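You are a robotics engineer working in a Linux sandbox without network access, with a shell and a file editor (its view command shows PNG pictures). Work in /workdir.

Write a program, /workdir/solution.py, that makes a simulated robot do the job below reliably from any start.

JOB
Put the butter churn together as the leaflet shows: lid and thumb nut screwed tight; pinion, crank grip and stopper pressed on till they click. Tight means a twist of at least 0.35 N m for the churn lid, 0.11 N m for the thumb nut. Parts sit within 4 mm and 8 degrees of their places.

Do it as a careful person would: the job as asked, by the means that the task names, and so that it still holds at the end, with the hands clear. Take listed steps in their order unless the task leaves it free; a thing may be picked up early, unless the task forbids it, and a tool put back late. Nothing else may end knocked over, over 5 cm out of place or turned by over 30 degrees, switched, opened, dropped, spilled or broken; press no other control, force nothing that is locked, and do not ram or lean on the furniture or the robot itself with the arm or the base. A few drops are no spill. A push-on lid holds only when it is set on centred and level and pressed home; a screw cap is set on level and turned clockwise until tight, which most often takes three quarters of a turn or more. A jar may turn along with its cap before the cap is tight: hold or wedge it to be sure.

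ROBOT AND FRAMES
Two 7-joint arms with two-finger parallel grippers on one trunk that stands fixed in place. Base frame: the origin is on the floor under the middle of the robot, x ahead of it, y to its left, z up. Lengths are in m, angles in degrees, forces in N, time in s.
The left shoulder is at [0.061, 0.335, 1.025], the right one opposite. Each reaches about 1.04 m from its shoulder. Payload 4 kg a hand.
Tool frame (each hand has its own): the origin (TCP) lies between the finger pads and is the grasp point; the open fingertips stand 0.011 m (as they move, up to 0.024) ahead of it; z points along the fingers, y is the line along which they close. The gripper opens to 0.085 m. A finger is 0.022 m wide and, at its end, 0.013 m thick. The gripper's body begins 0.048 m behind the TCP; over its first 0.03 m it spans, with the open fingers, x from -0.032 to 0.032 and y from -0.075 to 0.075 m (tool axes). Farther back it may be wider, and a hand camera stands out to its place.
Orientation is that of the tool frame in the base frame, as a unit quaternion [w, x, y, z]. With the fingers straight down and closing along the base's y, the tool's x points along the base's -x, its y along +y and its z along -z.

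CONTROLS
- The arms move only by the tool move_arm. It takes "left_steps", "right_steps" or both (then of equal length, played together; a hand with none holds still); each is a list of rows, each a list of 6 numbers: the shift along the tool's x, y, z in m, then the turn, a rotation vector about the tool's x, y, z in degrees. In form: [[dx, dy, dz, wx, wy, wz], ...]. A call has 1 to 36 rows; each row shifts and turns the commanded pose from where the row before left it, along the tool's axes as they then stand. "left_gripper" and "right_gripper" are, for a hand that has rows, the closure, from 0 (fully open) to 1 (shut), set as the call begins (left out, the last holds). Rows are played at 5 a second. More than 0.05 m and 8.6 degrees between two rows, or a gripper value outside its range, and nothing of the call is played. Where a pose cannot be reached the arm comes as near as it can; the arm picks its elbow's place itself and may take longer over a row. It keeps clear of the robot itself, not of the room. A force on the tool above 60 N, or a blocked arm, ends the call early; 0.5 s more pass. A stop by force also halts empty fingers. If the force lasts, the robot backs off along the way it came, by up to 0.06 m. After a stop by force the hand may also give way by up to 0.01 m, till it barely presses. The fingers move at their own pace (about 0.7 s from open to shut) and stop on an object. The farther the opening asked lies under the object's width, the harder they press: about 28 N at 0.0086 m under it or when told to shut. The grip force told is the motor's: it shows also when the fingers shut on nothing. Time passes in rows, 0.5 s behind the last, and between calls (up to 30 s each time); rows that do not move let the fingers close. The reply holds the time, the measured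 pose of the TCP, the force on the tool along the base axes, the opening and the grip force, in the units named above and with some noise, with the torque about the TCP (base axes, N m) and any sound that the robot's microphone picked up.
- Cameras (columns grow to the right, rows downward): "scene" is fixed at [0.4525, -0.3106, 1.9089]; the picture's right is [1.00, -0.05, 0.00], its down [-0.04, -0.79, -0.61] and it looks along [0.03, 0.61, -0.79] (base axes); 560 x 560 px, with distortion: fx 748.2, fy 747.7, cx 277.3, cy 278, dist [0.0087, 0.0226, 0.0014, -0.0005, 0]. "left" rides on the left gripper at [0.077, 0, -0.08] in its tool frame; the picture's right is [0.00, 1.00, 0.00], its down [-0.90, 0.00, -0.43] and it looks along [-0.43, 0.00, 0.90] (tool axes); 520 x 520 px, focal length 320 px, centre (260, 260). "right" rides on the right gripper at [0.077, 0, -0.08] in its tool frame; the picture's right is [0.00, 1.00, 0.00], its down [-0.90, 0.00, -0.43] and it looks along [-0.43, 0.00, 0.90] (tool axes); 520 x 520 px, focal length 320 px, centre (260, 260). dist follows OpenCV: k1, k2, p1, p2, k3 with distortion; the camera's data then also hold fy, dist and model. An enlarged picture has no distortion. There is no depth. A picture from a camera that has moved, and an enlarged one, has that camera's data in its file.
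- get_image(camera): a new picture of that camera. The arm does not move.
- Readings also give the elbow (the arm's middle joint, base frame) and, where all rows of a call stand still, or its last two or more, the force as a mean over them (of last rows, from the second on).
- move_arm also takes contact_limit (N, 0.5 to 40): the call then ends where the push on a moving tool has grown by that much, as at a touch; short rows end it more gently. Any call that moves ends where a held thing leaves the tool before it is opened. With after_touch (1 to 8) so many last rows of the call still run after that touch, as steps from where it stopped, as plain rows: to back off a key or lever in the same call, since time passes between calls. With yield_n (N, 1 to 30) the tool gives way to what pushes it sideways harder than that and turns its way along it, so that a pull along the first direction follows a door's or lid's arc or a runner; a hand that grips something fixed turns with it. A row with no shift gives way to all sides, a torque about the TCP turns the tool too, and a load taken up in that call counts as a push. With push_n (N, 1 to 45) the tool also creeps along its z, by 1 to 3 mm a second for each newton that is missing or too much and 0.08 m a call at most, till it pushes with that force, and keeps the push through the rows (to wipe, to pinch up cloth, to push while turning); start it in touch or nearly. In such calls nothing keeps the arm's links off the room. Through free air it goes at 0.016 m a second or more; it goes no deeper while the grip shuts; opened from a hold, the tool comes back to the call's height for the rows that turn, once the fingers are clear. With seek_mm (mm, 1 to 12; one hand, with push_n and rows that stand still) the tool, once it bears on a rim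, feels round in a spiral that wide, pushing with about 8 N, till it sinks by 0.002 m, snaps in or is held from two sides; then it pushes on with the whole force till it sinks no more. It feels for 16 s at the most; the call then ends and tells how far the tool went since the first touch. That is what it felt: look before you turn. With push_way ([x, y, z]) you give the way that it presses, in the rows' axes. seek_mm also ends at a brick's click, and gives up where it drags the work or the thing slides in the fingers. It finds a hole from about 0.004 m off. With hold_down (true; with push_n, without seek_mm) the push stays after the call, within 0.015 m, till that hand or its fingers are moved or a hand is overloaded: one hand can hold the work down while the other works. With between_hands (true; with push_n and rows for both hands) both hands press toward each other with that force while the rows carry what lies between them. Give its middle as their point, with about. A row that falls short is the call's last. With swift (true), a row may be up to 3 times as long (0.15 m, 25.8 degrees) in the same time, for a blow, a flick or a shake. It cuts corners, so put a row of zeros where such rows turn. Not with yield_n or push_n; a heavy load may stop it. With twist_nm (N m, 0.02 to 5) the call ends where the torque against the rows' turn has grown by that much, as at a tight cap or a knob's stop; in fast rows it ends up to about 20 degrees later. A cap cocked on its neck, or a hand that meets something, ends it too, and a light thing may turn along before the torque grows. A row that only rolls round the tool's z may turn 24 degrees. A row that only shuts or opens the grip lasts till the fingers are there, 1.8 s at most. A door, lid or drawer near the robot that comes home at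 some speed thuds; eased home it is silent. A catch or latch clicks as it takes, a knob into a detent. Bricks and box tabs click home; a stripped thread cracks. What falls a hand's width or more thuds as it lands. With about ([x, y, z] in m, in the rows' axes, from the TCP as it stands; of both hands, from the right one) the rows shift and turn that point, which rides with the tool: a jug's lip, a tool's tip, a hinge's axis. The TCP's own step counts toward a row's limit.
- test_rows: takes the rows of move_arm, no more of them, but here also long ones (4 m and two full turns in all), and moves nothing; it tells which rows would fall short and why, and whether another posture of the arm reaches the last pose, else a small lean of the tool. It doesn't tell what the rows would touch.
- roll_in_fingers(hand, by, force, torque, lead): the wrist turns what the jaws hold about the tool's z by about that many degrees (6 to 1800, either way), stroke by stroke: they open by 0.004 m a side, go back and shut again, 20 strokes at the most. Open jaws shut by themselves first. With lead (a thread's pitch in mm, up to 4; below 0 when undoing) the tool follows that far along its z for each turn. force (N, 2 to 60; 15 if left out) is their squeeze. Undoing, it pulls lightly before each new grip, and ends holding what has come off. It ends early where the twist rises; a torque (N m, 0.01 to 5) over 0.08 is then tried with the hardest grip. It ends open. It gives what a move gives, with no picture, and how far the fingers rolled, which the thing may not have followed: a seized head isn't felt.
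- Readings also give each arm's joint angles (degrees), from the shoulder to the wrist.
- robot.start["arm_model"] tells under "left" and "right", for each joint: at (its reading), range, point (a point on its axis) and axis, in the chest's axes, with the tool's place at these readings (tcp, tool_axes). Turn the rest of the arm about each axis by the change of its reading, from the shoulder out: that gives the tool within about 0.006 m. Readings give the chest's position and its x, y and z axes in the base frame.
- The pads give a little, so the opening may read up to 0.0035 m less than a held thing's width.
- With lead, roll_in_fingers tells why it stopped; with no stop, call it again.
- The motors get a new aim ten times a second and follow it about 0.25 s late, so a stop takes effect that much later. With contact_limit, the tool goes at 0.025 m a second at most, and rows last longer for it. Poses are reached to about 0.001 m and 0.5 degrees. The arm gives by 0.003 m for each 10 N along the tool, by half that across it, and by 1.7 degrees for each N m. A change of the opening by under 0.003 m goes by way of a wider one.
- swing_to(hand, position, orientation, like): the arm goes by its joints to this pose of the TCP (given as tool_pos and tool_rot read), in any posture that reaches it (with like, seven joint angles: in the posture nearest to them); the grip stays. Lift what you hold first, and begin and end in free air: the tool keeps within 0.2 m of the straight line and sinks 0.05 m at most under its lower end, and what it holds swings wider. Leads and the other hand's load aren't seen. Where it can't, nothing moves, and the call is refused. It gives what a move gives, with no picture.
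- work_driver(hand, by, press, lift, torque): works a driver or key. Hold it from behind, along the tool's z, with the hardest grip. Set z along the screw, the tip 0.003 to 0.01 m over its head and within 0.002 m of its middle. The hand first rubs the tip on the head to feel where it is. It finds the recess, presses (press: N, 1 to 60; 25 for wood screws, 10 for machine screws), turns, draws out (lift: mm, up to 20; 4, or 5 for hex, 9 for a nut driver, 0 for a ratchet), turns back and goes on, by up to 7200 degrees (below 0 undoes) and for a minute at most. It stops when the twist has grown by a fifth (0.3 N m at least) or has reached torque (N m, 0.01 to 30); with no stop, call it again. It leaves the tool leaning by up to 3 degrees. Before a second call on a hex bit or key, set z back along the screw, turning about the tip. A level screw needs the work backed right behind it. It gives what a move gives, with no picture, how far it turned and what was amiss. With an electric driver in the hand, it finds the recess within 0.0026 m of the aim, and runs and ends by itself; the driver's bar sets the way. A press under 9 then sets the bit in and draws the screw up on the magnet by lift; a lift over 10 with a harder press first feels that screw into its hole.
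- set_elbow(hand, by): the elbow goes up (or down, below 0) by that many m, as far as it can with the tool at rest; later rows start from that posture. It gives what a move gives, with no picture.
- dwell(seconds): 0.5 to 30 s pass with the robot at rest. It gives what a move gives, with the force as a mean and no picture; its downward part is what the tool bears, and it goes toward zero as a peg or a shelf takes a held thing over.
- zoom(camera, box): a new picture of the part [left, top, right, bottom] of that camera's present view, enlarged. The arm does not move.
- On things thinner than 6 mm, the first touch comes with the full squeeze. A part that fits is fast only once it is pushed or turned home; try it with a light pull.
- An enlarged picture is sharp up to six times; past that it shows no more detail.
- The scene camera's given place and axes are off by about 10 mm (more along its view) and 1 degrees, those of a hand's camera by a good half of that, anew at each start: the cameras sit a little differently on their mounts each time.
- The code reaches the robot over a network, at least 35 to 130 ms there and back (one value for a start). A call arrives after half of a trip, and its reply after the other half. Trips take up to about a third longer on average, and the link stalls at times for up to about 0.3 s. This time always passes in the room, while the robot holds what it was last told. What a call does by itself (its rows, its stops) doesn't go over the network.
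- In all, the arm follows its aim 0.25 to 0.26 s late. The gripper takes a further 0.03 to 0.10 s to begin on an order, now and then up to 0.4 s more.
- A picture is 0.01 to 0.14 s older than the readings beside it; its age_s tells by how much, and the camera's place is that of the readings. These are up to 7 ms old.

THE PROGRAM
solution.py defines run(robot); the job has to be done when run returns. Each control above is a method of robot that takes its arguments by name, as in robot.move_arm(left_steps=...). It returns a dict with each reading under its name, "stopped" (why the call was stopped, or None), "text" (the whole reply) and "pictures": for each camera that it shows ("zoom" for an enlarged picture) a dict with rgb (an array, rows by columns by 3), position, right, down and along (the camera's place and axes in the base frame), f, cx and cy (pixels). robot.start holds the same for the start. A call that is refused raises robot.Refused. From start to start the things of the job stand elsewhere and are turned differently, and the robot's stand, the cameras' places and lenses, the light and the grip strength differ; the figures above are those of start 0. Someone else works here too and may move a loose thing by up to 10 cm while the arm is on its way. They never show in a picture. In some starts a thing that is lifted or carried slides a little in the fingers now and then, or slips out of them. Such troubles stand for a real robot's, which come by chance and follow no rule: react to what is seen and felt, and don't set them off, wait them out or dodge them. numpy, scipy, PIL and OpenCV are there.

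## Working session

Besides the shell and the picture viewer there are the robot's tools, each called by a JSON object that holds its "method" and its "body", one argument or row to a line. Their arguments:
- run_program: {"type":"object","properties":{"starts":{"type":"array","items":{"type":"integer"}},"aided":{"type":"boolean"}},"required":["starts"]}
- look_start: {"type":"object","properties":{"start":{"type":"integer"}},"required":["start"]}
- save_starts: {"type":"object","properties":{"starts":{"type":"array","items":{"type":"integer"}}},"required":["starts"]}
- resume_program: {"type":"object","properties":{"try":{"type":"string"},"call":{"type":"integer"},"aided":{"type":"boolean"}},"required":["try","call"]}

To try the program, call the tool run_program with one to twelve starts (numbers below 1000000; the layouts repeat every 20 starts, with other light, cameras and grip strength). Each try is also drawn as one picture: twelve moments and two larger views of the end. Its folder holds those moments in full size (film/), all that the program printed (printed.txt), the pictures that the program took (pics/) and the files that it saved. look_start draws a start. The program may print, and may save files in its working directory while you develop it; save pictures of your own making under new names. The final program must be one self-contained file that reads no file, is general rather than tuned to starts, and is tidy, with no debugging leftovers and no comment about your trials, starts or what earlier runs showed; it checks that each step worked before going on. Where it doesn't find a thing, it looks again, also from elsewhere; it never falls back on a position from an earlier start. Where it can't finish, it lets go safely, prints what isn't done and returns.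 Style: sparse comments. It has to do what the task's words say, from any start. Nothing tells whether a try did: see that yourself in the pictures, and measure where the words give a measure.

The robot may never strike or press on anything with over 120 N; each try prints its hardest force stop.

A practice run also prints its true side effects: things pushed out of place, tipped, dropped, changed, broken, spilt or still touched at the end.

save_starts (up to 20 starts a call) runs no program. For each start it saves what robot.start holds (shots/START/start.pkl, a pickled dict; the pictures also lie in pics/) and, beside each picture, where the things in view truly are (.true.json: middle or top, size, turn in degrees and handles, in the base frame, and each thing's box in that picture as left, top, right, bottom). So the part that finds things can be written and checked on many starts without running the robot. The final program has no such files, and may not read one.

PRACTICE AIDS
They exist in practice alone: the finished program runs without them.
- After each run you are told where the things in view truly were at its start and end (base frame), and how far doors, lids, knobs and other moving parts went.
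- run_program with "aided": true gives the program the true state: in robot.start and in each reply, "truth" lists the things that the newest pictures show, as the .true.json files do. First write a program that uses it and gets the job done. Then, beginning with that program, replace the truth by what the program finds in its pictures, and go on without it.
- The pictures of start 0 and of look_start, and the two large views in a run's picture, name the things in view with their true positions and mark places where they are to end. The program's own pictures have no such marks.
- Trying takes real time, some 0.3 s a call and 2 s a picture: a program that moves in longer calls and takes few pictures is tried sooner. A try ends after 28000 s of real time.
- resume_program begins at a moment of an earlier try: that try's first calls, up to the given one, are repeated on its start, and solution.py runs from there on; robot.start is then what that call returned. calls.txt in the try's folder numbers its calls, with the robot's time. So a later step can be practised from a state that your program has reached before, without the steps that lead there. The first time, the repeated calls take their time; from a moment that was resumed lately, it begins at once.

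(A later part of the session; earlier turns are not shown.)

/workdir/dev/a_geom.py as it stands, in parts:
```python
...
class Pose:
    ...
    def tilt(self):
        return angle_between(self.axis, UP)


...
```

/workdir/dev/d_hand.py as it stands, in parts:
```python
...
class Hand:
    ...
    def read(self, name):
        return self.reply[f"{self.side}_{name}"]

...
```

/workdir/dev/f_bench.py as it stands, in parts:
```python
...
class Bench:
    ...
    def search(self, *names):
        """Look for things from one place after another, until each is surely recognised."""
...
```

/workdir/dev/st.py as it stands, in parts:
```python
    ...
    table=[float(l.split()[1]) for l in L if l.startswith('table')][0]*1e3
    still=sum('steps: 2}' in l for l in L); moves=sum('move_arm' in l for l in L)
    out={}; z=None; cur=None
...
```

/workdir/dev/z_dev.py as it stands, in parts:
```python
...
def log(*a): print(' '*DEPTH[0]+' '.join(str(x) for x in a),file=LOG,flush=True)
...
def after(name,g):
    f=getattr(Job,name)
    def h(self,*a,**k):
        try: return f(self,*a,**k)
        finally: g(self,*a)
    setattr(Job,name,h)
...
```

```bash
cd /workdir; grep -nE "TRUTH churn jar|> fasten" runs/069_start303/log.txt | cut -c1-110; sed -n '/> fasten nut/,/> pick grip/p' runs/069_start303/log.txt | cut -c1-420 | sed 's/ move_arm//' | head -60
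```

```text
134:> fasten dasher
139: TRUTH churn jar [0.5, 0.498, 0.802] -43.0 tilt 0 [0.74, 0.865]
168:> fasten lid
201: TRUTH churn jar [0.516, 0.498, 0.802] -67.0 tilt 0 [0.74, 0.865]
228:> fasten bush
233: TRUTH churn jar [0.517, 0.498, 0.802] -67.0 tilt 0 [0.74, 0.865]
256:> fasten pinion
261: TRUTH churn jar [0.517, 0.498, 0.802] -67.0 tilt 0 [0.74, 0.865]
285:> fasten gear
290: TRUTH churn jar [0.517, 0.498, 0.802] -67.0 tilt 0 [0.74, 0.865]
314:> fasten crank
319: TRUTH churn jar [0.517, 0.498, 0.802] -67.0 tilt 0 [0.74, 0.865]
343:> fasten nut
366: TRUTH churn jar [0.516, 0.501, 0.802] -73.0 tilt 0 [0.74, 0.865]
405:> fasten grip
410: TRUTH churn jar [0.516, 0.501, 0.802] -73.0 tilt 0 [0.74, 0.865]
434:> fasten stopper
438: TRUTH churn jar [0.516, 0.501, 0.802] -73.0 tilt 0 [0.74, 0.865]
> fasten nut
 #204 t399.1 roll_in_fingers {hand: left, by: 1800, force: 20, torque: 0.07, lead: 1.25} (538.8,439.2,969.1 yaw 18.9 tilt 0.8) F [0.0, 0.1, -0.2] Tz -0.03 w 0.0405 q7 155.1 el [0.24, 0.48, 1.37] fingers rolled: 1030.0 strokes: 6
 #205 t479.4 roll_in_fingers {hand: left, by: 1800, force: 20, torque: 0.07, lead: 1.25} (534.1,439.3,967.5 yaw 89.0 tilt 1.0) F [-0.3, 0.2, 0.4] Tz 0.01 w 0.0405 q7 90.5 el [0.24, 0.45, 1.38] fingers rolled: 866.0 strokes: 7 stopped: the twist at the wrist rose to the torque asked for
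 #206 t484.0 {steps: 20} (534.2,438.8,967.2 yaw -137.5 tilt 0.9) F [-0.8, 0.9, 0.2] Tz 0.01 w 0.0405 q7 -27.3 el [0.25, 0.38, 1.4]
 #207 t485.1 {steps: 1, gripper: 1.0} (533.4,439.4,967.4 yaw -137.4 tilt 0.9) F [-1.5, 1.9, -0.5] Tz 0.0 w 0.0275 q7 -27.3 el [0.25, 0.37, 1.4]
 #208 t486.5 {steps: 4, push_n: 12.0} (533.3,440.2,967.3 yaw -138.5 tilt 1.0) F [-3.5, 1.2, 11.4] Tz 0.07 w 0.0275 q7 -26.2 el [0.25, 0.38, 1.4]
 #209 t487.9 {steps: 4, push_n: 12.0} (532.9,440.5,967.3 yaw -140.0 tilt 1.1) F [-2.7, -0.1, 13.0] Tz 0.11 w 0.0275 q7 -24.7 el [0.25, 0.38, 1.4]
 #210 t489.2 {steps: 4, push_n: 12.0} (532.9,440.6,967.2 yaw -141.8 tilt 1.1) F [-2.5, -0.5, 13.0] Tz 0.15 w 0.0275 q7 -23.1 el [0.25, 0.38, 1.4]
 #211 t490.6 {steps: 4, push_n: 12.0} (532.8,440.5,967.2 yaw -143.0 tilt 1.1) F [-0.6, 1.9, 12.0] Tz 0.14 w 0.0275 q7 -22.1 el [0.25, 0.38, 1.4]
 #212 t492.0 {steps: 4, push_n: 12.0} (532.8,440.6,967.2 yaw -144.7 tilt 1.1) F [-0.9, 1.8, 11.2] Tz 0.13 w 0.0275 q7 -20.5 el [0.24, 0.38, 1.4]
 #213 t493.3 {steps: 4, push_n: 12.0} (532.9,440.5,967.3 yaw -146.0 tilt 1.2) F [2.3, 0.6, 12.0] Tz 0.15 w 0.0275 q7 -19.2 el [0.25, 0.38, 1.4]
 #214 t494.7 {steps: 4, push_n: 12.0} (533.0,440.6,967.3 yaw -147.6 tilt 1.3) F [-0.9, -0.7, 11.0] Tz 0.14 w 0.0275 q7 -17.7 el [0.25, 0.38, 1.4]
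 #215 t496.1 {steps: 4, push_n: 12.0} (533.0,440.5,967.3 yaw -148.8 tilt 1.0) F [0.2, 0.9, 10.4] Tz 0.21 w 0.0275 q7 -16.8 el [0.25, 0.38, 1.4]
 #216 t497.6 {steps: 5, push_n: 1.0} (532.5,440.2,967.4 yaw -149.3 tilt 1.1) F [4.0, 0.5, 1.2] Tz -0.06 w 0.0275 q7 -16.4 el [0.25, 0.38, 1.4]
 #217 t498.6 {steps: 1, gripper: 0.535} (530.9,441.0,967.0 yaw -149.2 tilt 0.8) F [0.5, 0.0, 0.2] Tz 0.03 w 0.0399 q7 -16.4 el [0.25, 0.38, 1.4]
 > find_lid
  #218 t499.8 {steps: 3} (530.7,441.1,981.7 yaw -149.2 tilt 0.8) F [0.8, 0.1, -0.2] Tz 0.0 w 0.0399 q7 -16.4 el [0.24, 0.38, 1.4]
  #219 t505.4 {steps: 25, gripper: 0.0} (538.9,474.0,1059.2 yaw -3.3 tilt 0.2) F [-0.8, 0.6, -0.8] Tz 0.0 w 0.0852 q7 -147.0 el [0.27, 0.33, 1.39]
  #220 t506.4 {steps: 2} (538.9,474.0,1059.2 yaw -3.4 tilt 0.2) F [-0.8, 0.2, -0.1] Tz -0.02 w 0.0852 q7 -147.0 el [0.27, 0.33, 1.39]
  locate tip Fit(523.9,475.6,853.7 yaw -75.6 tilt 0.0) s=0.55
 #222 t510.7 {steps: 5, gripper: 0.0} (551.8,437.9,1040.0 yaw -7.5 tilt 0.3) F [0.1, -0.1, -0.2] Tz -0.02 w 0.0852 q7 -147.2 el [0.27, 0.31, 1.39]
 locate lid Fit(523.7,475.8,853.7 yaw -76.0 tilt 0.0) s=0.67
 locate nut Fit(532.7,439.9,932.6 yaw -118.6 tilt 0.0) s=0.82
 TRUTH churn jar [0.516, 0.501, 0.802] -73.0 tilt 0 [0.74, 0.865]
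 TRUTH churn crank [0.533, 0.41, 0.934] -91.0 tilt 2 [0.916, 0.951]
 TRUTH thumb nut [0.533, 0.44, 0.942] -89.0 tilt 0 [0.931, 0.953]
> square_crank
 #225 t513.0 {steps: 4, gripper: 0.0} (551.8,437.9,1040.0 yaw -7.5 tilt 0.3) F [-1.0, 0.6, 0.2] Tz 0.03 w 0.0852 q7 -147.2 el [0.27, 0.31, 1.39]
 locate lid Fit(523.7,475.8,853.7 yaw -76.0 tilt 0.0) s=0.67
 locate crank Fit(533.4,440.3,919.6 yaw -91.5 tilt 1.4) s=0.70
 #228 t518.8 {steps: 17, gripper: 0.176} (547.5,383.1,1010.7 yaw -76.4 tilt 0.3) F [-0.1, -0.5, -0.4] Tz 0.01 w 0.0702 q7 -90.8 el [0.25, 0.32, 1.4]
 #229 t521.8 {steps: 12, contact_limit: 6} (546.9,382.2,961.4 yaw -76.4 tilt 0.3) F [-0.8, -0.3, -0.6] Tz -0.03 w 0.0702 q7 -90.1 el [0.26, 0.32, 1.39]
 #230 t523.0 {steps: 1, gripper: 0.529} (546.9,382.3,961.4 yaw -76.4 tilt 0.3) F [0.0, 0.5, 0.4] Tz 0.0 w 0.0402 q7 -89.6 el [0.27, 0.32, 1.39]
 #231 t524.1 {steps: 1, gripper: 0.765} (546.9,382.3,961.3 yaw -76.4 tilt 0.3) F [0.0, -0.3, 0.3] Tz 0.02 w 0.0204 q7 -89.6 el [0.27, 0.32, 1.39]
 #232 t525.1 {steps: 1, gripper: 0.882} (546.9,382.3,961.4 yaw -76.4 tilt 0.3) F [0.5, 0.3, -0.5] Tz 0.02 w 0.0104 q7 -89.6 el [0.27, 0.32, 1.39]
 #233 t526.3 {steps: 1, gripper: 0.294} (546.9,382.3,961.4 yaw -76.4 tilt 0.3) F [0.0, -0.5, -0.6] Tz -0.01 w 0.0605 q7 -89.6 el [0.27, 0.32, 1.39]
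 #234 t530.2 {steps: 17, gripper: 0.0} (551.9,438.2,1040.3 yaw -7.2 tilt 0.1) F [-0.2, -0.1, 0.6] Tz -0.01 w 0.0848 q7 -147.0 el [0.27, 0.31, 1.39]
 locate lid Fit(523.7,475.7,853.7 yaw -76.0 tilt 0.0) s=0.65
 locate crank Fit(533.4,439.9,919.8 yaw -78.3 tilt 1.5) s=0.72
> pick grip
```

```bash
cd /workdir && ls runs | tail -12 && sed -n '160,205p' runs/069_start303/log.txt | cut -c1-260 && grep -n "def screw_lid" -A75 dev/g_job.py
```

```text
068_start1057
068_start1086
068_start1089
068_start231
069_start300
069_start301
069_start302
069_start303
069_start304
069_start305
069_start306
069_start307
 grip lid s=0.60 skew 0.2 (-0.2,-0.5,-43.2 yaw 0.4 tilt 0.2) True
 #76 t116.0 move_arm {steps: 6} (520.0,479.0,972.8 yaw -52.9 tilt 0.3) F [-0.5, 0.1, -2.2] Tz 0.01 w 0.0299 q7 -100.6 el [0.26, 0.35, 1.4]
 grip lid s=0.62 skew 0.3 (-0.2,-0.5,-43.2 yaw 0.2 tilt 0.3) True
 #78 t117.7 move_arm {steps: 5, contact_limit: 6} (519.4,479.2,959.0 yaw -52.9 tilt 0.3) F [0.4, -0.6, -1.6] Tz -0.02 w 0.0299 q7 -100.2 el [0.26, 0.35, 1.39]
 > slide_on (519.1,479.5,859.2 yaw -52.5 tilt 0.0) (518.8,478.8,895.2 yaw -52.5 tilt 0.0)
  #79 t121.5 move_arm {steps: 16, contact_limit: 6} (518.6,479.7,902.4 yaw -52.9 tilt 0.3) F [-0.5, 0.2, 1.8] Tz -0.03 w 0.0299 q7 -98.6 el [0.28, 0.36, 1.38]
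  #80 t123.1 move_arm {steps: 5, push_n: 7.0} (518.6,479.7,902.4 yaw -52.9 tilt 0.3) F [-1.5, -0.4, 4.8] Tz -0.02 w 0.0299 q7 -98.6 el [0.28, 0.36, 1.38]
 < slide_on True 
> fasten lid
 #81 t131.5 move_arm {steps: 35, push_n: 18.0, twist_nm: 0.15} (519.0,478.2,897.6 yaw 102.6 tilt 0.8) F [0.6, -1.8, 15.6] Tz 0.13 w 0.0299 q7 76.8 el [0.25, 0.48, 1.37]
 #82 t133.0 move_arm {steps: 5, push_n: 1.0} (517.8,478.4,897.6 yaw 102.3 tilt 0.6) F [3.0, -2.1, 0.2] Tz -0.07 w 0.0299 q7 77.2 el [0.24, 0.49, 1.37]
 #83 t134.4 move_arm {steps: 1, gripper: 0.46} (516.0,480.5,897.5 yaw 102.3 tilt 0.2) F [-0.8, 0.6, -0.2] Tz -0.04 w 0.0464 q7 77.4 el [0.25, 0.49, 1.37]
 #84 t135.9 move_arm {steps: 5} (515.3,481.3,982.2 yaw 102.3 tilt 0.1) F [-0.3, 0.2, 0.7] Tz -0.04 w 0.0464 q7 80.9 el [0.22, 0.47, 1.39]
 #85 t142.1 move_arm {steps: 28} (520.0,479.8,982.0 yaw -77.6 tilt 1.0) F [-0.3, 0.0, -1.0] Tz -0.01 w 0.0464 q7 -81.4 el [0.25, 0.38, 1.4]
 #86 t143.1 move_arm {steps: 2} (520.0,479.8,981.9 yaw -77.6 tilt 1.1) F [0.4, 0.1, 0.0] Tz -0.05 w 0.0464 q7 -81.4 el [0.25, 0.38, 1.4]
 #87 t143.9 set_elbow {hand: left, by: 0.15} (520.0,479.8,981.9 yaw -77.6 tilt 1.1) F [0.0, 0.2, -0.1] Tz -0.01 w 0.0464 q7 -81.4 el [0.25, 0.38, 1.4] left hand out of reach, approached as far as the arm can: row 1
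 #88 t145.5 move_arm {steps: 5} (521.5,477.7,947.6 yaw -77.1 tilt 0.7) F [-0.4, -0.3, -0.1] Tz 0.0 w 0.0464 q7 -81.7 el [0.26, 0.38, 1.39]
 #89 t148.7 move_arm {steps: 13, contact_limit: 6} (520.8,477.6,897.8 yaw -77.1 tilt 0.7) F [-0.1, 0.0, -0.4] Tz 0.03 w 0.0464 q7 -81.0 el [0.28, 0.38, 1.38]
 #90 t149.9 move_arm {steps: 1, gripper: 1.0} (519.9,476.7,897.6 yaw -77.1 tilt 0.7) F [-3.0, -1.3, -0.8] Tz 0.02 w 0.0299 q7 -81.1 el [0.28, 0.38, 1.38]
 #91 t157.5 move_arm {steps: 31, push_n: 18.0, twist_nm: 0.15} (523.2,476.2,894.3 yaw 120.8 tilt 0.8) F [0.9, 1.3, 0.2] Tz 0.03 w 0.0295 q7 58.0 el [0.25, 0.49, 1.36] stopped in row 29 (left hand): the torque grew by the amount asked; the commanded pose is now
 #92 t159.3 move_arm {steps: 6, push_n: 25.0} (524.7,475.2,894.0 yaw 116.5 tilt 0.8) F [-3.8, -1.8, 24.5] Tz 0.23 w 0.0292 q7 61.8 el [0.25, 0.5, 1.36]
 #93 t161.0 move_arm {steps: 6, push_n: 25.0} (525.0,474.8,894.0 yaw 112.1 tilt 0.8) F [-1.1, -0.4, 25.1] Tz 0.31 w 0.0292 q7 65.3 el [0.25, 0.49, 1.36]
 #94 t162.8 move_arm {steps: 6, push_n: 25.0} (525.1,474.8,893.9 yaw 108.0 tilt 0.8) F [-1.9, -2.1, 25.1] Tz 0.42 w 0.0292 q7 68.8 el [0.25, 0.5, 1.36]
 #95 t164.6 move_arm {steps: 6, push_n: 25.0} (525.2,474.7,893.9 yaw 103.5 tilt 0.9) F [0.5, 0.6, 24.0] Tz 0.42 w 0.0291 q7 72.6 el [0.25, 0.5, 1.36]
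 #96 t166.1 move_arm {steps: 5, push_n: 1.0} (523.6,474.3,894.5 yaw 102.7 tilt 1.3) F [2.2, -1.8, 1.0] Tz -0.01 w 0.0291 q7 73.4 el [0.25, 0.5, 1.36]
 #97 t167.1 move_arm {steps: 1, gripper: 0.469} (521.9,475.1,893.8 yaw 102.7 tilt 1.3) F [0.3, -0.5, 1.1] Tz 0.0 w 0.0454 q7 73.5 el [0.25, 0.5, 1.36]
 #98 t168.7 move_arm {steps: 5} (519.9,475.4,978.7 yaw 102.2 tilt 1.8) F [0.3, 0.4, 0.5] Tz 0.0 w 0.0454 q7 78.4 el [0.21, 0.48, 1.38]
 #99 t169.6 move_arm {steps: 2} (519.7,475.5,978.2 yaw 102.2 tilt 1.6) F [-0.3, -0.2, -0.3] Tz -0.04 w 0.0454 q7 78.4 el [0.21, 0.48, 1.38]
 #100 t170.6 move_arm {steps: 2} (519.7,475.5,978.3 yaw 102.2 tilt 1.6) F [0.2, 0.7, 0.0] Tz 0.03 w 0.0454 q7 78.4 el [0.21, 0.48, 1.38]
 #101 t176.7 move_arm {steps: 28} (526.9,471.9,979.1 yaw -76.7 tilt 0.8) F [-0.4, 0.0, 0.3] Tz 0.03 w 0.0454 q7 -85.9 el [0.25, 0.39, 1.4]
 #102 t177.6 set_elbow {hand: left, by: 0.15} (526.9,472.0,979.1 yaw -76.7 tilt 0.8) F [-0.1, 0.0, 0.1] Tz 0.01 w 0.0454 q7 -85.8 el [0.25, 0.39, 1.4] left hand out of reach, approached as far as the arm can: row 1
 #103 t179.2 move_arm {steps: 5} (527.7,471.2,943.6 yaw -76.8 tilt 0.8) F [0.4, 0.5, -0.4] Tz 0.01 w 0.0454 q7 -85.4 el [0.26, 0.39, 1.39]
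 #104 t182.1 move_arm {steps: 12, contact_limit: 6} (528.0,472.0,893.8 yaw -76.7 tilt 0.6) F [-0.1, 1.1, 0.3] Tz -0.01 w 0.0454 q7 -85.0 el [0.28, 0.4, 1.38]
 #105 t184.0 move_arm {steps: 1, gripper: 1.0} (526.6,471.3,894.3 yaw -76.8 tilt 0.8) F [-2.5, -1.4, 1.8] Tz -0.02 w 0.029 q7 -85.2 el [0.28, 0.4, 1.38]
 #106 t185.8 move_arm {steps: 6, push_n: 25.0} (527.6,472.8,893.7 yaw -80.1 tilt 0.5) F [-5.3, -1.0, 26.2] Tz 0.39 w 0.029 q7 -82.2 el [0.28, 0.4, 1.38]
 #107 t187.6 move_arm {steps: 6, push_n: 25.0} (527.5,472.9,893.6 yaw -84.2 tilt 0.5) F [-2.4, 0.3, 25.3] Tz 0.61 w 0.029 q7 -78.5 el [0.27, 0.4, 1.38]
 #108 t189.2 move_arm {steps: 5, push_n: 1.0} (526.9,472.2,893.6 yaw -85.2 tilt 0.4) F [2.8, 2.3, 1.3] Tz 0.12 w 0.029 q7 -77.8 el [0.28, 0.4, 1.38]
 #109 t190.3 move_arm {steps: 1, gripper: 0.471} (524.8,470.8,892.6 yaw -85.5 tilt 0.9) F [0.2, 0.1, 0.3] Tz -0.01 w 0.0449 q7 -77.6 el [0.28, 0.4, 1.38]
 #110 t193.5 move_arm {steps: 13} (525.4,472.8,1003.3 yaw -46.1 tilt 0.5) F [0.5, 0.3, -0.3] Tz 0.0 w 0.0449 q7 -112.4 el [0.24, 0.37, 1.4]
 #111 t194.4 set_elbow {hand: left, by: 0.15} (525.4,472.8,1003.2 yaw -46.0 tilt 0.5) F [-0.7, 0.3, 0.5] Tz 0.0 w 0.0449 q7 -112.4 el [0.24, 0.37, 1.4] left hand out of reach, approached as far as the arm can: row 1
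 locate lid Fit(526.1,473.6,853.7 yaw -70.5 tilt 0.0) s=0.54
 TRUTH churn jar [0.516, 0.498, 0.802] -67.0 tilt 0 [0.74, 0.865]
 TRUTH churn lid [0.527, 0.473, 0.896] -70.0 tilt 0 [0.853, 0.938]
> pick bush
 #113 t200.1 move_arm {steps: 13, gripper: 0.426} (322.7,486.0,836.5 yaw -9.5 tilt 0.3) F [0.2, 0.6, 0.6] Tz 0.03 w 0.0487 q7 -125.5 el [0.21, 0.38, 1.42]
 locate bush Fit(322.9,486.4,742.3 yaw 0.6 tilt 0.2) s=0.95
233:    def screw_lid(self):
234-        hand, snug, strained = self.hand, False, 0
235-        for _ in range(40):
236-            room = wrist_turn(hand.aim) + 275
237-            if room < 5:
238-                self.regrip_lid()
239-            elif not snug:
240-                snug = hand.press(18, hand.clockwise(room, self.load.p, 6), twist_nm=0.15)
241-            else:
242-                strained += 1
243-                twist = self.strain(25 if strained < 9 else 35, 4.5, self.load.p)
244-                if twist > LID_TWIST:
245-                    break
246-                snug = twist > 0.1
247-        else:
248-            raise GiveUp("the lid does not get tight")
249-        if self.seat("lid").p[2] - self.load.p[2] < 0.001:
250-            raise GiveUp("the lid binds on its thread")
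251-        self.release(0.016)
252-        self.put("jar", Pose(self.at["lid"].p, self.at["jar"].R).at_height(self.table))
253-        self.at["lid"] = self.at["jar"].raised(LID_TIGHT)
254-        self.churn.append("lid")
255-        self.travel(Pose(self.at["lid"].p + UP * 0.15, pointing(self.at["jar"].yaw)))
256-        hand.lift_elbow()
257-        self.sight_churn("lid", 180)
258-
259-    def tighten_nut(self):
260-        """Whether it gets tight; one reading of the twist is too noisy to go by."""
261-        hand, twists = self.hand, []
262-        back = max(-150 - wrist_turn(hand.aim), 0)
263-        hand.go(*glide(hand.aim, hand.aim.turned(spin(back), hand.aim.p)))
264-        hand.set_fingers(0)
265-        while len(twists) < 30 and sum(twists[-3:]) / 3 < NUT_TWIST:
266-            twists.append(self.strain(12, 1.5, hand.aim.p))
267-        return sum(twists[-3:]) / 3 >= NUT_TWIST
268-
269-    def screw_nut(self):
270-        hand, seat = self.hand, self.seat("nut")
271-        tight = any(hand.roll(1800, 0.07, NUT_PITCH) for _ in range(4)) and self.tighten_nut()
272-        self.release()
273-        self.put("lid", self.at["lid"].shifted((self.at["nut"].p - seat.p) * [1, 1, 0]))
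274-        self.find_lid()
275-        self.look_over("nut")
276-        self.see_seated("nut", 180)
277-        if not tight:
278-            raise Trouble("it does not get tight")
279-        if seat.p[2] - self.at["nut"].p[2] < NUT_TRAVEL / 2:
280-            raise GiveUp("the nut binds on its thread")
281-        self.churn.append("nut")
282-
283-    def square_crank(self):
284-        """The nut drags the crank round; fingers that close about its pin bring it back."""
285-        for _ in range(12):
286-            self.look_over("crank")
287-            self.at["crank"], seat = self.sight_on_seat("crank", 180).pose, self.seat("crank")
288-            off = wrap(self.at["crank"].yaw - seat.yaw)
289-            if abs(off) < 3:
290-                break
291-            goal = seat @ Pose(R=spin(off - np.clip(off, -22, 22)))
292-            tips = goal(np.add(SEATS["grip"][1], (0, 0, 5)) * MM)
293-            axes = [(abs(lean), pointing(goal.yaw + yaw, lean)) for yaw in (0, 180) for lean in range(-32, 33, 8)]
294-            tool, wide = self.choose((cost, Pose(tips - R[:, 2] * tip_reach(0.01), R), 0.07) for cost, R in axes)
295-            self.travel(backed(tool, 0.05), wide)
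296-            if not self.hand.go(tool, speed=0.005, contact_limit=6):
297-                for opening in (0.04, 0.02, 0.01, 0.06):
298-                    self.hand.set_fingers(opening)
299-        else:
300-            print("The crank does not point the way that the leaflet shows.")
301-
302-    def fasten(self, name):
303-        """Make the part on its seat fast, let go of it and see that it stays there."""
304-        if not self.held and (name in SCREWED or name in PRESSED and not self.clicked):
305-            self.take_hold(name)
306-            self.seated = True
307-        if name in SCREWED:
308-            return self.screw_lid() if name == "lid" else self.screw_nut()
```

```bash
cd /workdir && rm -rf runs/069_start*/pics && sed -n 195,232p dev/g_job.py && grep -n "def press" -A22 dev/d_hand.py && grep -n "def clockwise" -A10 dev/d_hand.py && cat > /tmp/lidstat.py <<'EOF'
import glob,re,sys
for f in sorted(glob.glob('/workdir/runs/06[0-9]_start*/log.txt'))+sorted(glob.glob('/workdir/runs/07[0-9]_start*/log.txt')):
    L=open(f).read().split('\n')
    jars=[(i,float(re.search(r'\] (-?[\d.]+) tilt',l).group(1))) for i,l in enumerate(L) if 'TRUTH churn jar' in l]
    idx=[i for i,l in enumerate(L) if l.startswith('> fasten lid')]
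    if not idx: continue
    i0=idx[-1]
    before=[y for i,y in jars if i<i0]; after=[y for i,y in jars if i>i0]
    prev=None; tot=0; out=[]
    for l in L[i0-3:i0+90]:
        if 'locate lid' in l and out: break
        m=re.search(r'#\d+ t[\d.]+ move_arm \{(.*?)\} \([^)]*yaw (-?[\d.]+) tilt.*?F \[.*?, (-?[\d.]+)\] Tz (-?[\d.]+)',l)
        if not m: continue
        y=float(m.group(2))
        if 'push_n: 18' in m.group(1) or 'push_n: 25' in m.group(1) or 'push_n: 35' in m.group(1) or 'push_n: 30' in m.group(1):
            d=(prev-y)%360 if prev is not None else 0
            if d>340: d-=360
            tot+=d; out.append('%d:%s%s'%(tot,m.group(4),'*' if 'torque grew' in l else ''))
        prev=y
    w=lambda a:(a+180)%360-180
    print(f.split('/')[3], 'jar', '%.0f'%w(after[0]-before[-1]) if before and after else '?', 'end %.0f'%w(after[-1]-jars[0][1]) if after else '', ' '.join(out))
EOF
python3 /tmp/lidstat.py
```

```text
            if self.clicked or height < seat.p[2] + slack:
                return height > seat.p[2] - max(slack, 0.004)
            if height > before - 0.001:
                if height < over.p[2] - 0.004 or sought:
                    return self.held in PRESSED and height < over.p[2] - 0.004
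                hand.press(8, seek_mm=3)
                sought = True
        return False

    def press_home(self):
        for force in (7, 12, 18):
            if not self.clicked:
                self.hand.press(force)
        self.presses += 1
        self.release()

    def regrip_lid(self):
        hand = self.hand
        grasp = hand.pose.turned(spin(180), self.load.p)
        self.release(0.016)
        hand.go(hand.pose.raised(0.085))
        hand.go(*glide(hand.aim, grasp.raised(0.085)))
        hand.lift_elbow()
        hand.go(grasp.raised(0.05), speed=0.015)
        hand.go(grasp, speed=0.005, contact_limit=6)
        self.close_on("lid", PARTS["lid"].width)
        self.seated = True

    def strain(self, force, angle, pivot):
        """Turn a little further and tell the twist.

        Pressing down keeps the jar from turning along; giving way sideways keeps it flat on its foot."""
        hand = self.hand
        rows = hand.clockwise(angle, pivot, 1.5)
        rows[0][:3] += hand.aim.R.T @ np.multiply(hand.read("ft_force"), (0.3 * MM, 0.3 * MM, 0))
        hand.press(force, rows + [STILL] * 3)
        return hand.read("wrist_torque")[2]

231:    def press(self, force, rows=(STILL,) * 5, **options):
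232-        return self.play(list(rows), push_n=float(force), push_way=(self.aim.R.T @ -UP).tolist(), **options)
233-
234-    def clockwise(self, angle, pivot, rate):
235-        """Rows that turn the tool about the upright through `pivot`."""
236-        turns = np.linspace(0, angle, int(np.ceil(angle / rate)) + 1)[1:]
237-        return self.rows([self.aim.turned(spin(-a), pivot) for a in turns])
238-
239-    def roll(self, angle, torque, pitch):
240-        """Run a nut down between the fingers; whether it came to a stop."""
241-        stopped = self.note(self.robot.roll_in_fingers(hand=self.side, by=angle, force=20, torque=torque, lead=pitch))
242-        self.aim = self.pose
243-        return bool(stopped)
244-
245-    def lift_elbow(self, sag=0.0):
246-        if self.pose.tilt > 170 and elbow_of(self.pose)[2] - self.read("elbow")[2] > sag:
247-            self.note(self.robot.set_elbow(hand=self.side, by=0.15))
248-            self.aim = self.pose
249-
250-    def untwist(self, tool):
251-        """A shoulder that stands the wrong way round soon meets its stop; swing to `tool` in the usual posture."""
252-        if abs(self.read("joint angles")[0]) > 100:
253-            self.go(*way_out(self.aim, tool.p[2] - self.aim.p[2]))
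234:    def clockwise(self, angle, pivot, rate):
235-        """Rows that turn the tool about the upright through `pivot`."""
236-        turns = np.linspace(0, angle, int(np.ceil(angle / rate)) + 1)[1:]
237-        return self.rows([self.aim.turned(spin(-a), pivot) for a in turns])
238-
239-    def roll(self, angle, torque, pitch):
240-        """Run a nut down between the fingers; whether it came to a stop."""
241-        stopped = self.note(self.robot.roll_in_fingers(hand=self.side, by=angle, force=20, torque=torque, lead=pitch))
242-        self.aim = self.pose
243-        return bool(stopped)
244-
060_start1016 jar -2 end -5 186:0.05 354:-0.04* 358:0.36 362:0.47 366:0.43 370:0.61
060_start1028 jar 0 end -3 47:0.13 227:0.08 348:-0.08* 352:0.08 353:-0.15* 356:0.38 361:0.52
060_start1034 jar -3 end -8 214:0.06 220:0.08 344:-0.04* 348:0.16 352:0.33 357:0.41 361:0.15 366:0.27 370:0.57
060_start1035 jar 0 end -3 50:0.09 230:0.05 350:-0.1* 354:0.28 359:0.4 363:0.46 367:0.58
060_start1044 jar -1 end -8 47:0.03 228:0.08 340:-0.05* 344:0.12 348:0.25 353:0.35 357:0.25 361:0.44 365:0.57
060_start1065 jar 0 end 0 215:0.04 221:0.08 338:-0.12* 342:-0.07 344:-0.13* 348:0.25 353:0.23 357:0.38 361:0.53
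060_start1083 jar -3 end -4 204:0.05 351:-0.1* 354:0.21 359:0.34 363:0.45 367:0.53
062_start1065 jar -1 end -4 215:0.08 221:0.03 340:-0.03* 344:0.01 345:-0.19* 349:0.13 353:0.3 357:0.44 361:0.5 366:0.52
063_start1007 jar 0 end -3 210:0.05 222:0.1 347:-0.06* 351:0.18 355:0.31 360:0.39 364:0.49 368:0.6
063_start1020 jar 1 end 1 205:0.08 351:-0.08* 355:0.31 359:0.43 363:0.53
063_start1025 jar -5 end -8 215:0.08 221:0.11 359:-0.11* 363:0.36 367:0.45 372:0.53
063_start1029 jar -4 end -5 11:0.08 192:0.11 349:-0.13* 353:0.2 357:0.32 362:0.38 366:0.46 370:0.57
063_start1043 jar -1 end -4 203:0.09 347:-0.12* 351:0.15 355:0.27 360:0.39 364:0.5 368:0.61
063_start1099 jar -5 end -5 188:0.04 355:-0.07* 359:0.32 363:0.39 367:0.44 371:0.54
064_start1020 jar 1 end 1 203:0.1 350:-0.07* 354:0.28 358:0.37 363:0.49 367:0.57
064_start1025 jar -1 end -2 214:0.03 220:0.05 345:-0.09* 348:0.23 353:0.38 357:0.22 362:0.46 366:0.57
064_start1031 jar 1 end -12 30:0.06 210:0.08 353:-0.06* 356:0.35 361:0.45 365:0.56
064_start1052 jar 0 end -7 209:0.08 345:-0.11* 349:0.23 353:0.33 358:0.28 362:0.48 366:0.57
064_start1099 jar -5 end -8 188:0.06 352:-0.11* 356:0.26 360:0.36 365:0.45 368:0.44 373:0.61
068_start1016 jar 0 end -2 185:0.04 349:-0.13* 352:0.26 356:0.33 361:0.49 365:0.43 369:0.61
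068_start1028 jar -4 end -4 46:0.06 226:0.07 355:-0.04* 359:0.24 363:0.44 368:0.48 372:0.58
068_start1038 jar -1 end -6 30:0.05 210:0.07 340:-0.11* 344:0.25 348:0.31 353:0.36 357:0.41 362:0.22 366:0.63
068_start1057 jar 1 end -1 17:0.06 196:0.12 351:-0.1* 354:0.33 359:0.43 363:0.52
068_start1086 jar 1 end 1 201:0.03 345:-0.05* 349:0.19 354:0.35 358:0.41 362:0.52
068_start1089 jar -1 end -4 9:0.03 189:0.09 347:-0.04* 351:0.13 355:0.26 360:0.42 364:0.52
068_start231 jar -1 end -3 30:0.09 210:0.07 352:-0.09* 355:0.3 359:0.41 364:0.5 368:0.56
069_start300 jar 0 end -1 205:0.08 342:-0.07* 346:0.23 350:0.42 355:0.44 359:0.28 363:0.47 368:0.62
069_start301 jar 1 end 0 40:0.13 220:0.04 350:-0.03* 354:0.36 358:0.42 363:0.55
069_start302 jar -1 end -3 188:0.05 353:-0.12* 356:0.29 361:0.41 365:0.52
069_start303 jar -24 end -30 204:0.13 366:0.03* 370:0.23 375:0.31 379:0.42 383:0.42 387:0.39 391:0.61
069_start304 jar 1 end 0 49:0.05 229:0.07 343:-0.06* 348:0.32 352:0.43 356:0.47 361:0.23 365:0.51
069_start305 jar -1 end -4 210:0.09 221:0.08 352:-0.06* 356:0.36 360:0.46 364:0.5 368:0.58
069_start306 jar 0 end -1 203:0.06 344:-0.07* 348:0.22 352:0.25 357:0.2 361:0.49 365:0.58
069_start307 jar 0 end -1 212:0.05 224:0.06 352:-0.06* 356:0.3 360:0.43 364:0.53
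```

```bash
cd /workdir && ls runs/069_start303 runs/069_start303/film && sed -n '100,160p' runs/069_start303/log.txt | cut -c1-230; grep -n "TRUTH churn jar" runs/069_start303/log.txt
```

```text
runs/069_start303:
calls.txt
film
film.png
log.txt
printed.txt
snap.pkl
solution.py
state_cal.json

runs/069_start303/film:
00_0s.png
01_26s.png
02_53s.png
03_73s.png
04_96s.png
05_123s.png
06_159s.png
07_200s.png
08_250s.png
09_292s.png
10_479s.png
11_593s.png
 scan lid:0.70@718,382,t0#23
< search [] 
#25 t37.1 move_arm {steps: 12} (420.1,500.0,999.5 yaw -20.3 tilt 15.1) F [0.3, 0.7, -0.5] Tz 0.02 w 0.0852 q7 -112.4 el [0.12, 0.35, 1.44]
#28 t41.6 move_arm {steps: 19} (420.8,500.6,980.6 yaw -89.8 tilt 22.2) F [-0.3, 0.4, 0.3] Tz 0.02 w 0.0852 q7 -92.0 el [0.16, 0.33, 1.43]
#31 t46.1 move_arm {steps: 19} (420.3,470.2,1000.8 yaw -170.0 tilt 0.3) F [-0.2, 0.5, -0.7] Tz 0.02 w 0.0852 q7 12.3 el [0.15, 0.37, 1.43]
#35 t49.3 move_arm {steps: 12} (520.6,400.6,979.2 yaw -100.1 tilt 0.3) F [0.8, -0.1, -0.1] Tz -0.03 w 0.0852 q7 -66.7 el [0.23, 0.34, 1.41]
#38 t53.5 move_arm {steps: 17} (379.3,580.7,1058.8 yaw -10.1 tilt 0.1) F [0.0, 0.3, -0.4] Tz 0.01 w 0.0852 q7 -122.4 el [0.17, 0.36, 1.43]
table 0.7407023586489421
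SURVEY jar:1.2/-1 block:2.7 bush:0.9 gear:0.7 nut:0.8 crank:1.0/0 lid:1.1/0 pinion:0.8 grip:1.1 dasher:2.7 stopper:1.2
#42 t61.1 move_arm {steps: 10, gripper: 0.0} (538.7,478.6,1029.9 yaw -2.5 tilt 0.4) F [0.0, 1.0, -1.0] Tz 0.02 w 0.0852 q7 -148.0 el [0.27, 0.33, 1.39]
locate jar Fit(519.4,479.2,740.7 yaw -43.6 tilt 0.0) s=0.65
HEADING 10.9 -44.0 -43.0
> pick dasher
 #44 t65.3 move_arm {steps: 17, gripper: 0.647} (506.8,675.6,963.2 yaw -0.2 tilt 0.1) F [-0.7, -0.6, -0.8] Tz 0.0 w 0.0297 q7 -127.7 el [0.32, 0.44, 1.34]
 locate dasher Fit(506.3,674.6,748.6 yaw 28.5 tilt 0.7) s=0.65
 locate dasher Fit(505.3,674.3,748.7 yaw 28.4 tilt 0.0) s=0.61
 AT dasher (505.3,674.3,748.7 yaw 28.4 tilt 0.0) mid [0.5053 0.6743 0.8297]
 TRUTH churn dasher [0.504, 0.675, 0.829] 28.0 tilt 0 [0.748, 0.91]
 #46 t67.5 move_arm {steps: 3, contact_limit: 6} (505.6,674.6,943.1 yaw 0.3 tilt 0.2) F [0.5, -0.2, -0.4] Tz 0.05 w 0.0297 q7 -128.2 el [0.32, 0.44, 1.34]
 #47 t70.3 move_arm {steps: 11, contact_limit: 6} (505.7,674.8,902.3 yaw 0.3 tilt 0.2) F [0.8, 0.0, 0.3] Tz 0.0 w 0.0297 q7 -126.9 el [0.33, 0.44, 1.33]
 #48 t71.4 move_arm {steps: 1, gripper: 1.0} (505.7,674.9,902.4 yaw 0.3 tilt 0.2) F [0.3, -0.1, -0.5] Tz 0.01 w 0.0081 q7 -126.9 el [0.33, 0.44, 1.33]
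 #49 t73.0 move_arm {steps: 5} (505.7,674.0,932.4 yaw 0.3 tilt 0.2) F [1.1, -0.5, -1.2] Tz 0.0 w 0.0081 q7 -127.8 el [0.32, 0.44, 1.34]
 grip dasher s=0.63 skew 0.9 (0.9,0.2,-153.7 yaw 28.3 tilt 0.9) True
> set_on dasher
 #51 t76.7 move_arm {steps: 15} (556.1,466.6,1044.1 yaw -22.5 tilt 1.0) F [0.2, -0.5, -0.7] Tz 0.0 w 0.0081 q7 -131.9 el [0.28, 0.34, 1.38]
 locate jar Fit(519.4,479.4,740.7 yaw -43.5 tilt 0.0) s=0.64
 grip dasher s=0.59 skew 0.8 (0.8,0.2,-153.7 yaw 28.1 tilt 0.8) True
 #54 t78.6 move_arm {steps: 5} (520.0,479.7,1039.1 yaw -22.0 tilt 0.7) F [-0.4, 0.0, -0.8] Tz 0.01 w 0.0081 q7 -129.9 el [0.24, 0.34, 1.4]
 grip dasher s=0.61 skew 0.8 (0.9,0.2,-153.7 yaw 28.0 tilt 0.8) True
 #56 t84.0 move_arm {steps: 24, contact_limit: 6} (520.7,478.3,933.6 yaw -22.0 tilt 0.8) F [-0.1, -0.2, -1.1] Tz -0.01 w 0.0081 q7 -127.0 el [0.28, 0.34, 1.39]
 > slide_on (519.4,479.4,747.2 yaw 6.0 tilt 0.0) (519.4,479.4,771.2 yaw 6.0 tilt 0.0)
  #57 t86.8 move_arm {steps: 11, contact_limit: 6} (520.7,479.7,901.5 yaw -22.0 tilt 0.9) F [0.3, -0.1, 3.3] Tz -0.01 w 0.0081 q7 -126.5 el [0.29, 0.35, 1.37]
  #58 t88.4 move_arm {steps: 5, push_n: 7.0} (520.7,479.4,901.5 yaw -22.0 tilt 0.8) F [0.4, 0.3, 4.7] Tz -0.01 w 0.0081 q7 -126.6 el [0.3, 0.34, 1.38]
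 < slide_on True 
> fasten dasher
 #59 t89.9 move_arm {steps: 5, push_n: 1.0} (520.9,479.6,901.5 yaw -22.0 tilt 0.9) F [-0.6, 0.4, -0.2] Tz 0.0 w 0.0081 q7 -126.5 el [0.3, 0.34, 1.38]
 #60 t90.9 move_arm {steps: 1, gripper: 0.646} (520.7,479.2,901.4 yaw -22.0 tilt 0.9) F [1.0, 0.4, -0.3] Tz -0.05 w 0.0295 q7 -126.5 el [0.3, 0.34, 1.38]
 #61 t92.7 move_arm {steps: 6} (521.8,479.1,962.1 yaw -22.0 tilt 0.9) F [-0.1, 0.4, 0.0] Tz -0.01 w 0.0301 q7 -128.3 el [0.27, 0.34, 1.39]
 locate dasher Fit(520.7,478.3,747.2 yaw 5.6 tilt 0.3) s=0.63
 TRUTH churn jar [0.5, 0.498, 0.802] -43.0 tilt 0 [0.74, 0.865]
 TRUTH churn dasher [0.519, 0.479, 0.828] 6.0 tilt 0 [0.747, 0.909]
#63 t96.3 move_arm {steps: 7, gripper: 0.0} (539.5,476.9,1031.1 yaw -2.7 tilt 0.2) F [0.5, -0.1, 0.1] Tz -0.02 w 0.0854 q7 -148.0 el [0.27, 0.33, 1.39]
locate jar Fit(519.5,479.0,740.7 yaw -44.0 tilt 0.0) s=0.63
HEADING 7.1 -45.0 -43.0
> pick lid
 #65 t101.2 move_arm {steps: 21, gripper: 0.388} (714.5,380.9,844.9 yaw -34.6 tilt 0.3) F [-0.3, 0.3, -0.2] Tz 0.03 w 0.0516 q7 -132.1 el [0.42, 0.32, 1.24]
 locate lid Fit(714.6,381.5,742.0 yaw -34.5 tilt 0.3) s=0.63
 locate lid Fit(714.8,381.2,740.7 yaw -34.6 tilt 0.0) s=0.54
 AT lid (714.8,381.2,740.7 yaw -34.6 tilt 0.0) mid [0.7148 0.3812 0.7832]
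 TRUTH churn lid [0.716, 0.381, 0.782] -35.0 tilt 0 [0.74, 0.825]
 #67 t104.0 move_arm {steps: 3, contact_limit: 6} (714.4,381.0,824.7 yaw -34.6 tilt 0.2) F [0.2, 0.2, -0.2] Tz 0.01 w 0.0516 q7 -131.8 el [0.42, 0.31, 1.24]
 #68 t106.7 move_arm {steps: 11, contact_limit: 6} (714.6,381.4,784.3 yaw -35.0 tilt 0.3) F [0.0, -0.2, 0.3] Tz 0.03 w 0.0516 q7 -130.5 el [0.43, 0.32, 1.22]
 #69 t108.4 move_arm {steps: 1, gripper: 1.0} (714.5,381.5,784.3 yaw -34.9 tilt 0.3) F [-0.7, -0.3, 0.2] Tz 0.0 w 0.0299 q7 -130.5 el [0.43, 0.31, 1.22]
 #70 t110.0 move_arm {steps: 5} (714.5,381.1,814.6 yaw -34.9 tilt 0.3) F [0.2, -0.2, -1.6] Tz 0.01 w 0.0299 q7 -130.9 el [0.42, 0.32, 1.23]
 grip lid s=0.62 skew 0.2 (-0.3,-0.4,-43.3 yaw 0.6 tilt 0.2) True
> set_on lid
 #72 t113.5 move_arm {steps: 14} (565.6,418.8,977.2 yaw -52.8 tilt 0.2) F [-0.8, -0.5, -2.3] Tz 0.03 w 0.0299 q7 -109.0 el [0.28, 0.33, 1.38]
 locate jar Fit(519.1,479.5,740.7 yaw -45.4 tilt 0.0) s=0.56
 > shaft_tip
 < shaft_tip [0.5188 0.4788 0.9093] 
 grip lid s=0.60 skew 0.2 (-0.2,-0.5,-43.2 yaw 0.4 tilt 0.2) True
139: TRUTH churn jar [0.5, 0.498, 0.802] -43.0 tilt 0 [0.74, 0.865]
201: TRUTH churn jar [0.516, 0.498, 0.802] -67.0 tilt 0 [0.74, 0.865]
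233: TRUTH churn jar [0.517, 0.498, 0.802] -67.0 tilt 0 [0.74, 0.865]
261: TRUTH churn jar [0.517, 0.498, 0.802] -67.0 tilt 0 [0.74, 0.865]
290: TRUTH churn jar [0.517, 0.498, 0.802] -67.0 tilt 0 [0.74, 0.865]
319: TRUTH churn jar [0.517, 0.498, 0.802] -67.0 tilt 0 [0.74, 0.865]
366: TRUTH churn jar [0.516, 0.501, 0.802] -73.0 tilt 0 [0.74, 0.865]
410: TRUTH churn jar [0.516, 0.501, 0.802] -73.0 tilt 0 [0.74, 0.865]
438: TRUTH churn jar [0.516, 0.501, 0.802] -73.0 tilt 0 [0.74, 0.865]
```

```bash
cd /workdir && ls runs/065_start223; cat runs/065_start223/calls.txt | sed -n '70,120p' | cut -c1-200; grep -n "def close_on" -A32 dev/f_bench.py dev/g_job.py | cut -c1-170; grep -n "def release" -A22 dev/f_bench.py dev/g_job.py | cut -c1-170
```

```text
calls.txt
film
film.png
printed.txt
solution.py
70 80.9 s zoom
71 85.3 s move_arm
72 86.3 s move_arm
73 86.3 s zoom
74 88.5 s move_arm
75 91.1 s move_arm
76 92.2 s move_arm
77 93.8 s move_arm
78 93.8 s zoom
79 97.4 s move_arm
80 98.4 s move_arm
81 98.4 s zoom
82 98.7 s zoom
83 100.2 s move_arm
84 100.3 s zoom
85 105.7 s move_arm
86 108.6 s move_arm
87 110.1 s move_arm
88 111.7 s move_arm
89 112.8 s move_arm
90 114.6 s move_arm
91 114.6 s zoom
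92 119.9 s move_arm
93 120.0 s zoom
94 123.2 s move_arm
95 125.7 s move_arm
96 126.9 s move_arm
97 128.4 s move_arm
98 128.5 s zoom
99 131.9 s move_arm
100 132.8 s move_arm
101 132.9 s zoom
102 133.0 s zoom
103 133.6 s zoom
104 135.4 s move_arm
105 135.4 s zoom
106 137.0 s move_arm
107 140.7 s move_arm
108 142.3 s move_arm
109 149.8 s move_arm
110 151.4 s move_arm
111 152.3 s move_arm
112 153.9 s move_arm
113 154.8 s move_arm
114 161.0 s move_arm
115 161.8 s set_elbow
116 163.4 s move_arm
117 166.5 s move_arm
118 167.7 s move_arm
119 174.7 s move_arm
120 176.4 s move_arm
dev/f_bench.py:337:    def close_on(self, name, width):
dev/f_bench.py-338-        self.hand.set_fingers(0)
dev/f_bench.py-339-        if abs(self.hand.opening - width) > 0.004:
dev/f_bench.py-340-            self.hand.set_fingers(max(width, self.hand.opening) + 0.02)
dev/f_bench.py-341-            raise Trouble("the fingers missed it")
dev/f_bench.py-342-        self.held, self.in_hand = name, self.hand.pose.inv() @ self.at[name]
dev/f_bench.py-343-        self.grip_score, self.misses = SURE + 0.1, 0
dev/f_bench.py-344-
dev/f_bench.py-345-    def pick(self, name):
dev/f_bench.py-346-        self.take_hold(name)
dev/f_bench.py-347-        self.hand.go(self.hand.aim.raised(0.03), speed=0.015)
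dev/f_bench.py-348-        self.check_grip()
dev/f_bench.py-349-
dev/f_bench.py-350-    def release(self, spare=0.012):
dev/f_bench.py-351-        if self.hand.read("ft_force")[2] > 3:
dev/f_bench.py-352-            self.hand.press(1)
dev/f_bench.py-353-        self.at[self.held] = self.load
dev/f_bench.py-354-        self.held, self.seated = None, False
dev/f_bench.py-355-        self.hand.set_fingers(self.hand.opening + spare)
dev/f_bench.py-356-
dev/f_bench.py-357-    def lose(self):
dev/f_bench.py-358-        if self.held:
dev/f_bench.py-359-            self.at[self.held] = self.load
dev/f_bench.py-360-            self.forget(self.held)
dev/f_bench.py-361-            self.held, self.seated = None, False
dev/f_bench.py-362-
dev/f_bench.py-363-    def lower(self, *places, force=6):
dev/f_bench.py-364-        """Carry the held part through `places` until it is stopped."""
dev/f_bench.py-365-        return self.hand.go(*(self.tool_for(place) for place in places), speed=0.005, contact_limit=force)
dev/f_bench.py-366-
dev/f_bench.py-367-    def free_spots(self):
dev/f_bench.py-368-        """Clear spots between the places where things stood at first, the best first."""
dev/f_bench.py-369-        area, points, here = outline_of(self.first_places), self.obstacles(), self.load.p
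dev/f_bench.py:350:    def release(self, spare=0.012):
dev/f_bench.py-351-        if self.hand.read("ft_force")[2] > 3:
dev/f_bench.py-352-            self.hand.press(1)
dev/f_bench.py-353-        self.at[self.held] = self.load
dev/f_bench.py-354-        self.held, self.seated = None, False
dev/f_bench.py-355-        self.hand.set_fingers(self.hand.opening + spare)
dev/f_bench.py-356-
dev/f_bench.py-357-    def lose(self):
dev/f_bench.py-358-        if self.held:
dev/f_bench.py-359-            self.at[self.held] = self.load
dev/f_bench.py-360-            self.forget(self.held)
dev/f_bench.py-361-            self.held, self.seated = None, False
dev/f_bench.py-362-
dev/f_bench.py-363-    def lower(self, *places, force=6):
dev/f_bench.py-364-        """Carry the held part through `places` until it is stopped."""
dev/f_bench.py-365-        return self.hand.go(*(self.tool_for(place) for place in places), speed=0.005, contact_limit=force)
dev/f_bench.py-366-
dev/f_bench.py-367-    def free_spots(self):
dev/f_bench.py-368-        """Clear spots between the places where things stood at first, the best first."""
dev/f_bench.py-369-        area, points, here = outline_of(self.first_places), self.obstacles(), self.load.p
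dev/f_bench.py-370-        radius = np.hypot(*(SHAPES[self.held].skin - SHAPES[self.held].middle)[:, :2].T).max()
dev/f_bench.py-371-        radius = SHAPES[self.held].reach if self.held == "dasher" else radius
dev/f_bench.py-372-        tall = np.minimum(0.4 * (points[:, 2] - self.table), 0.05)
```

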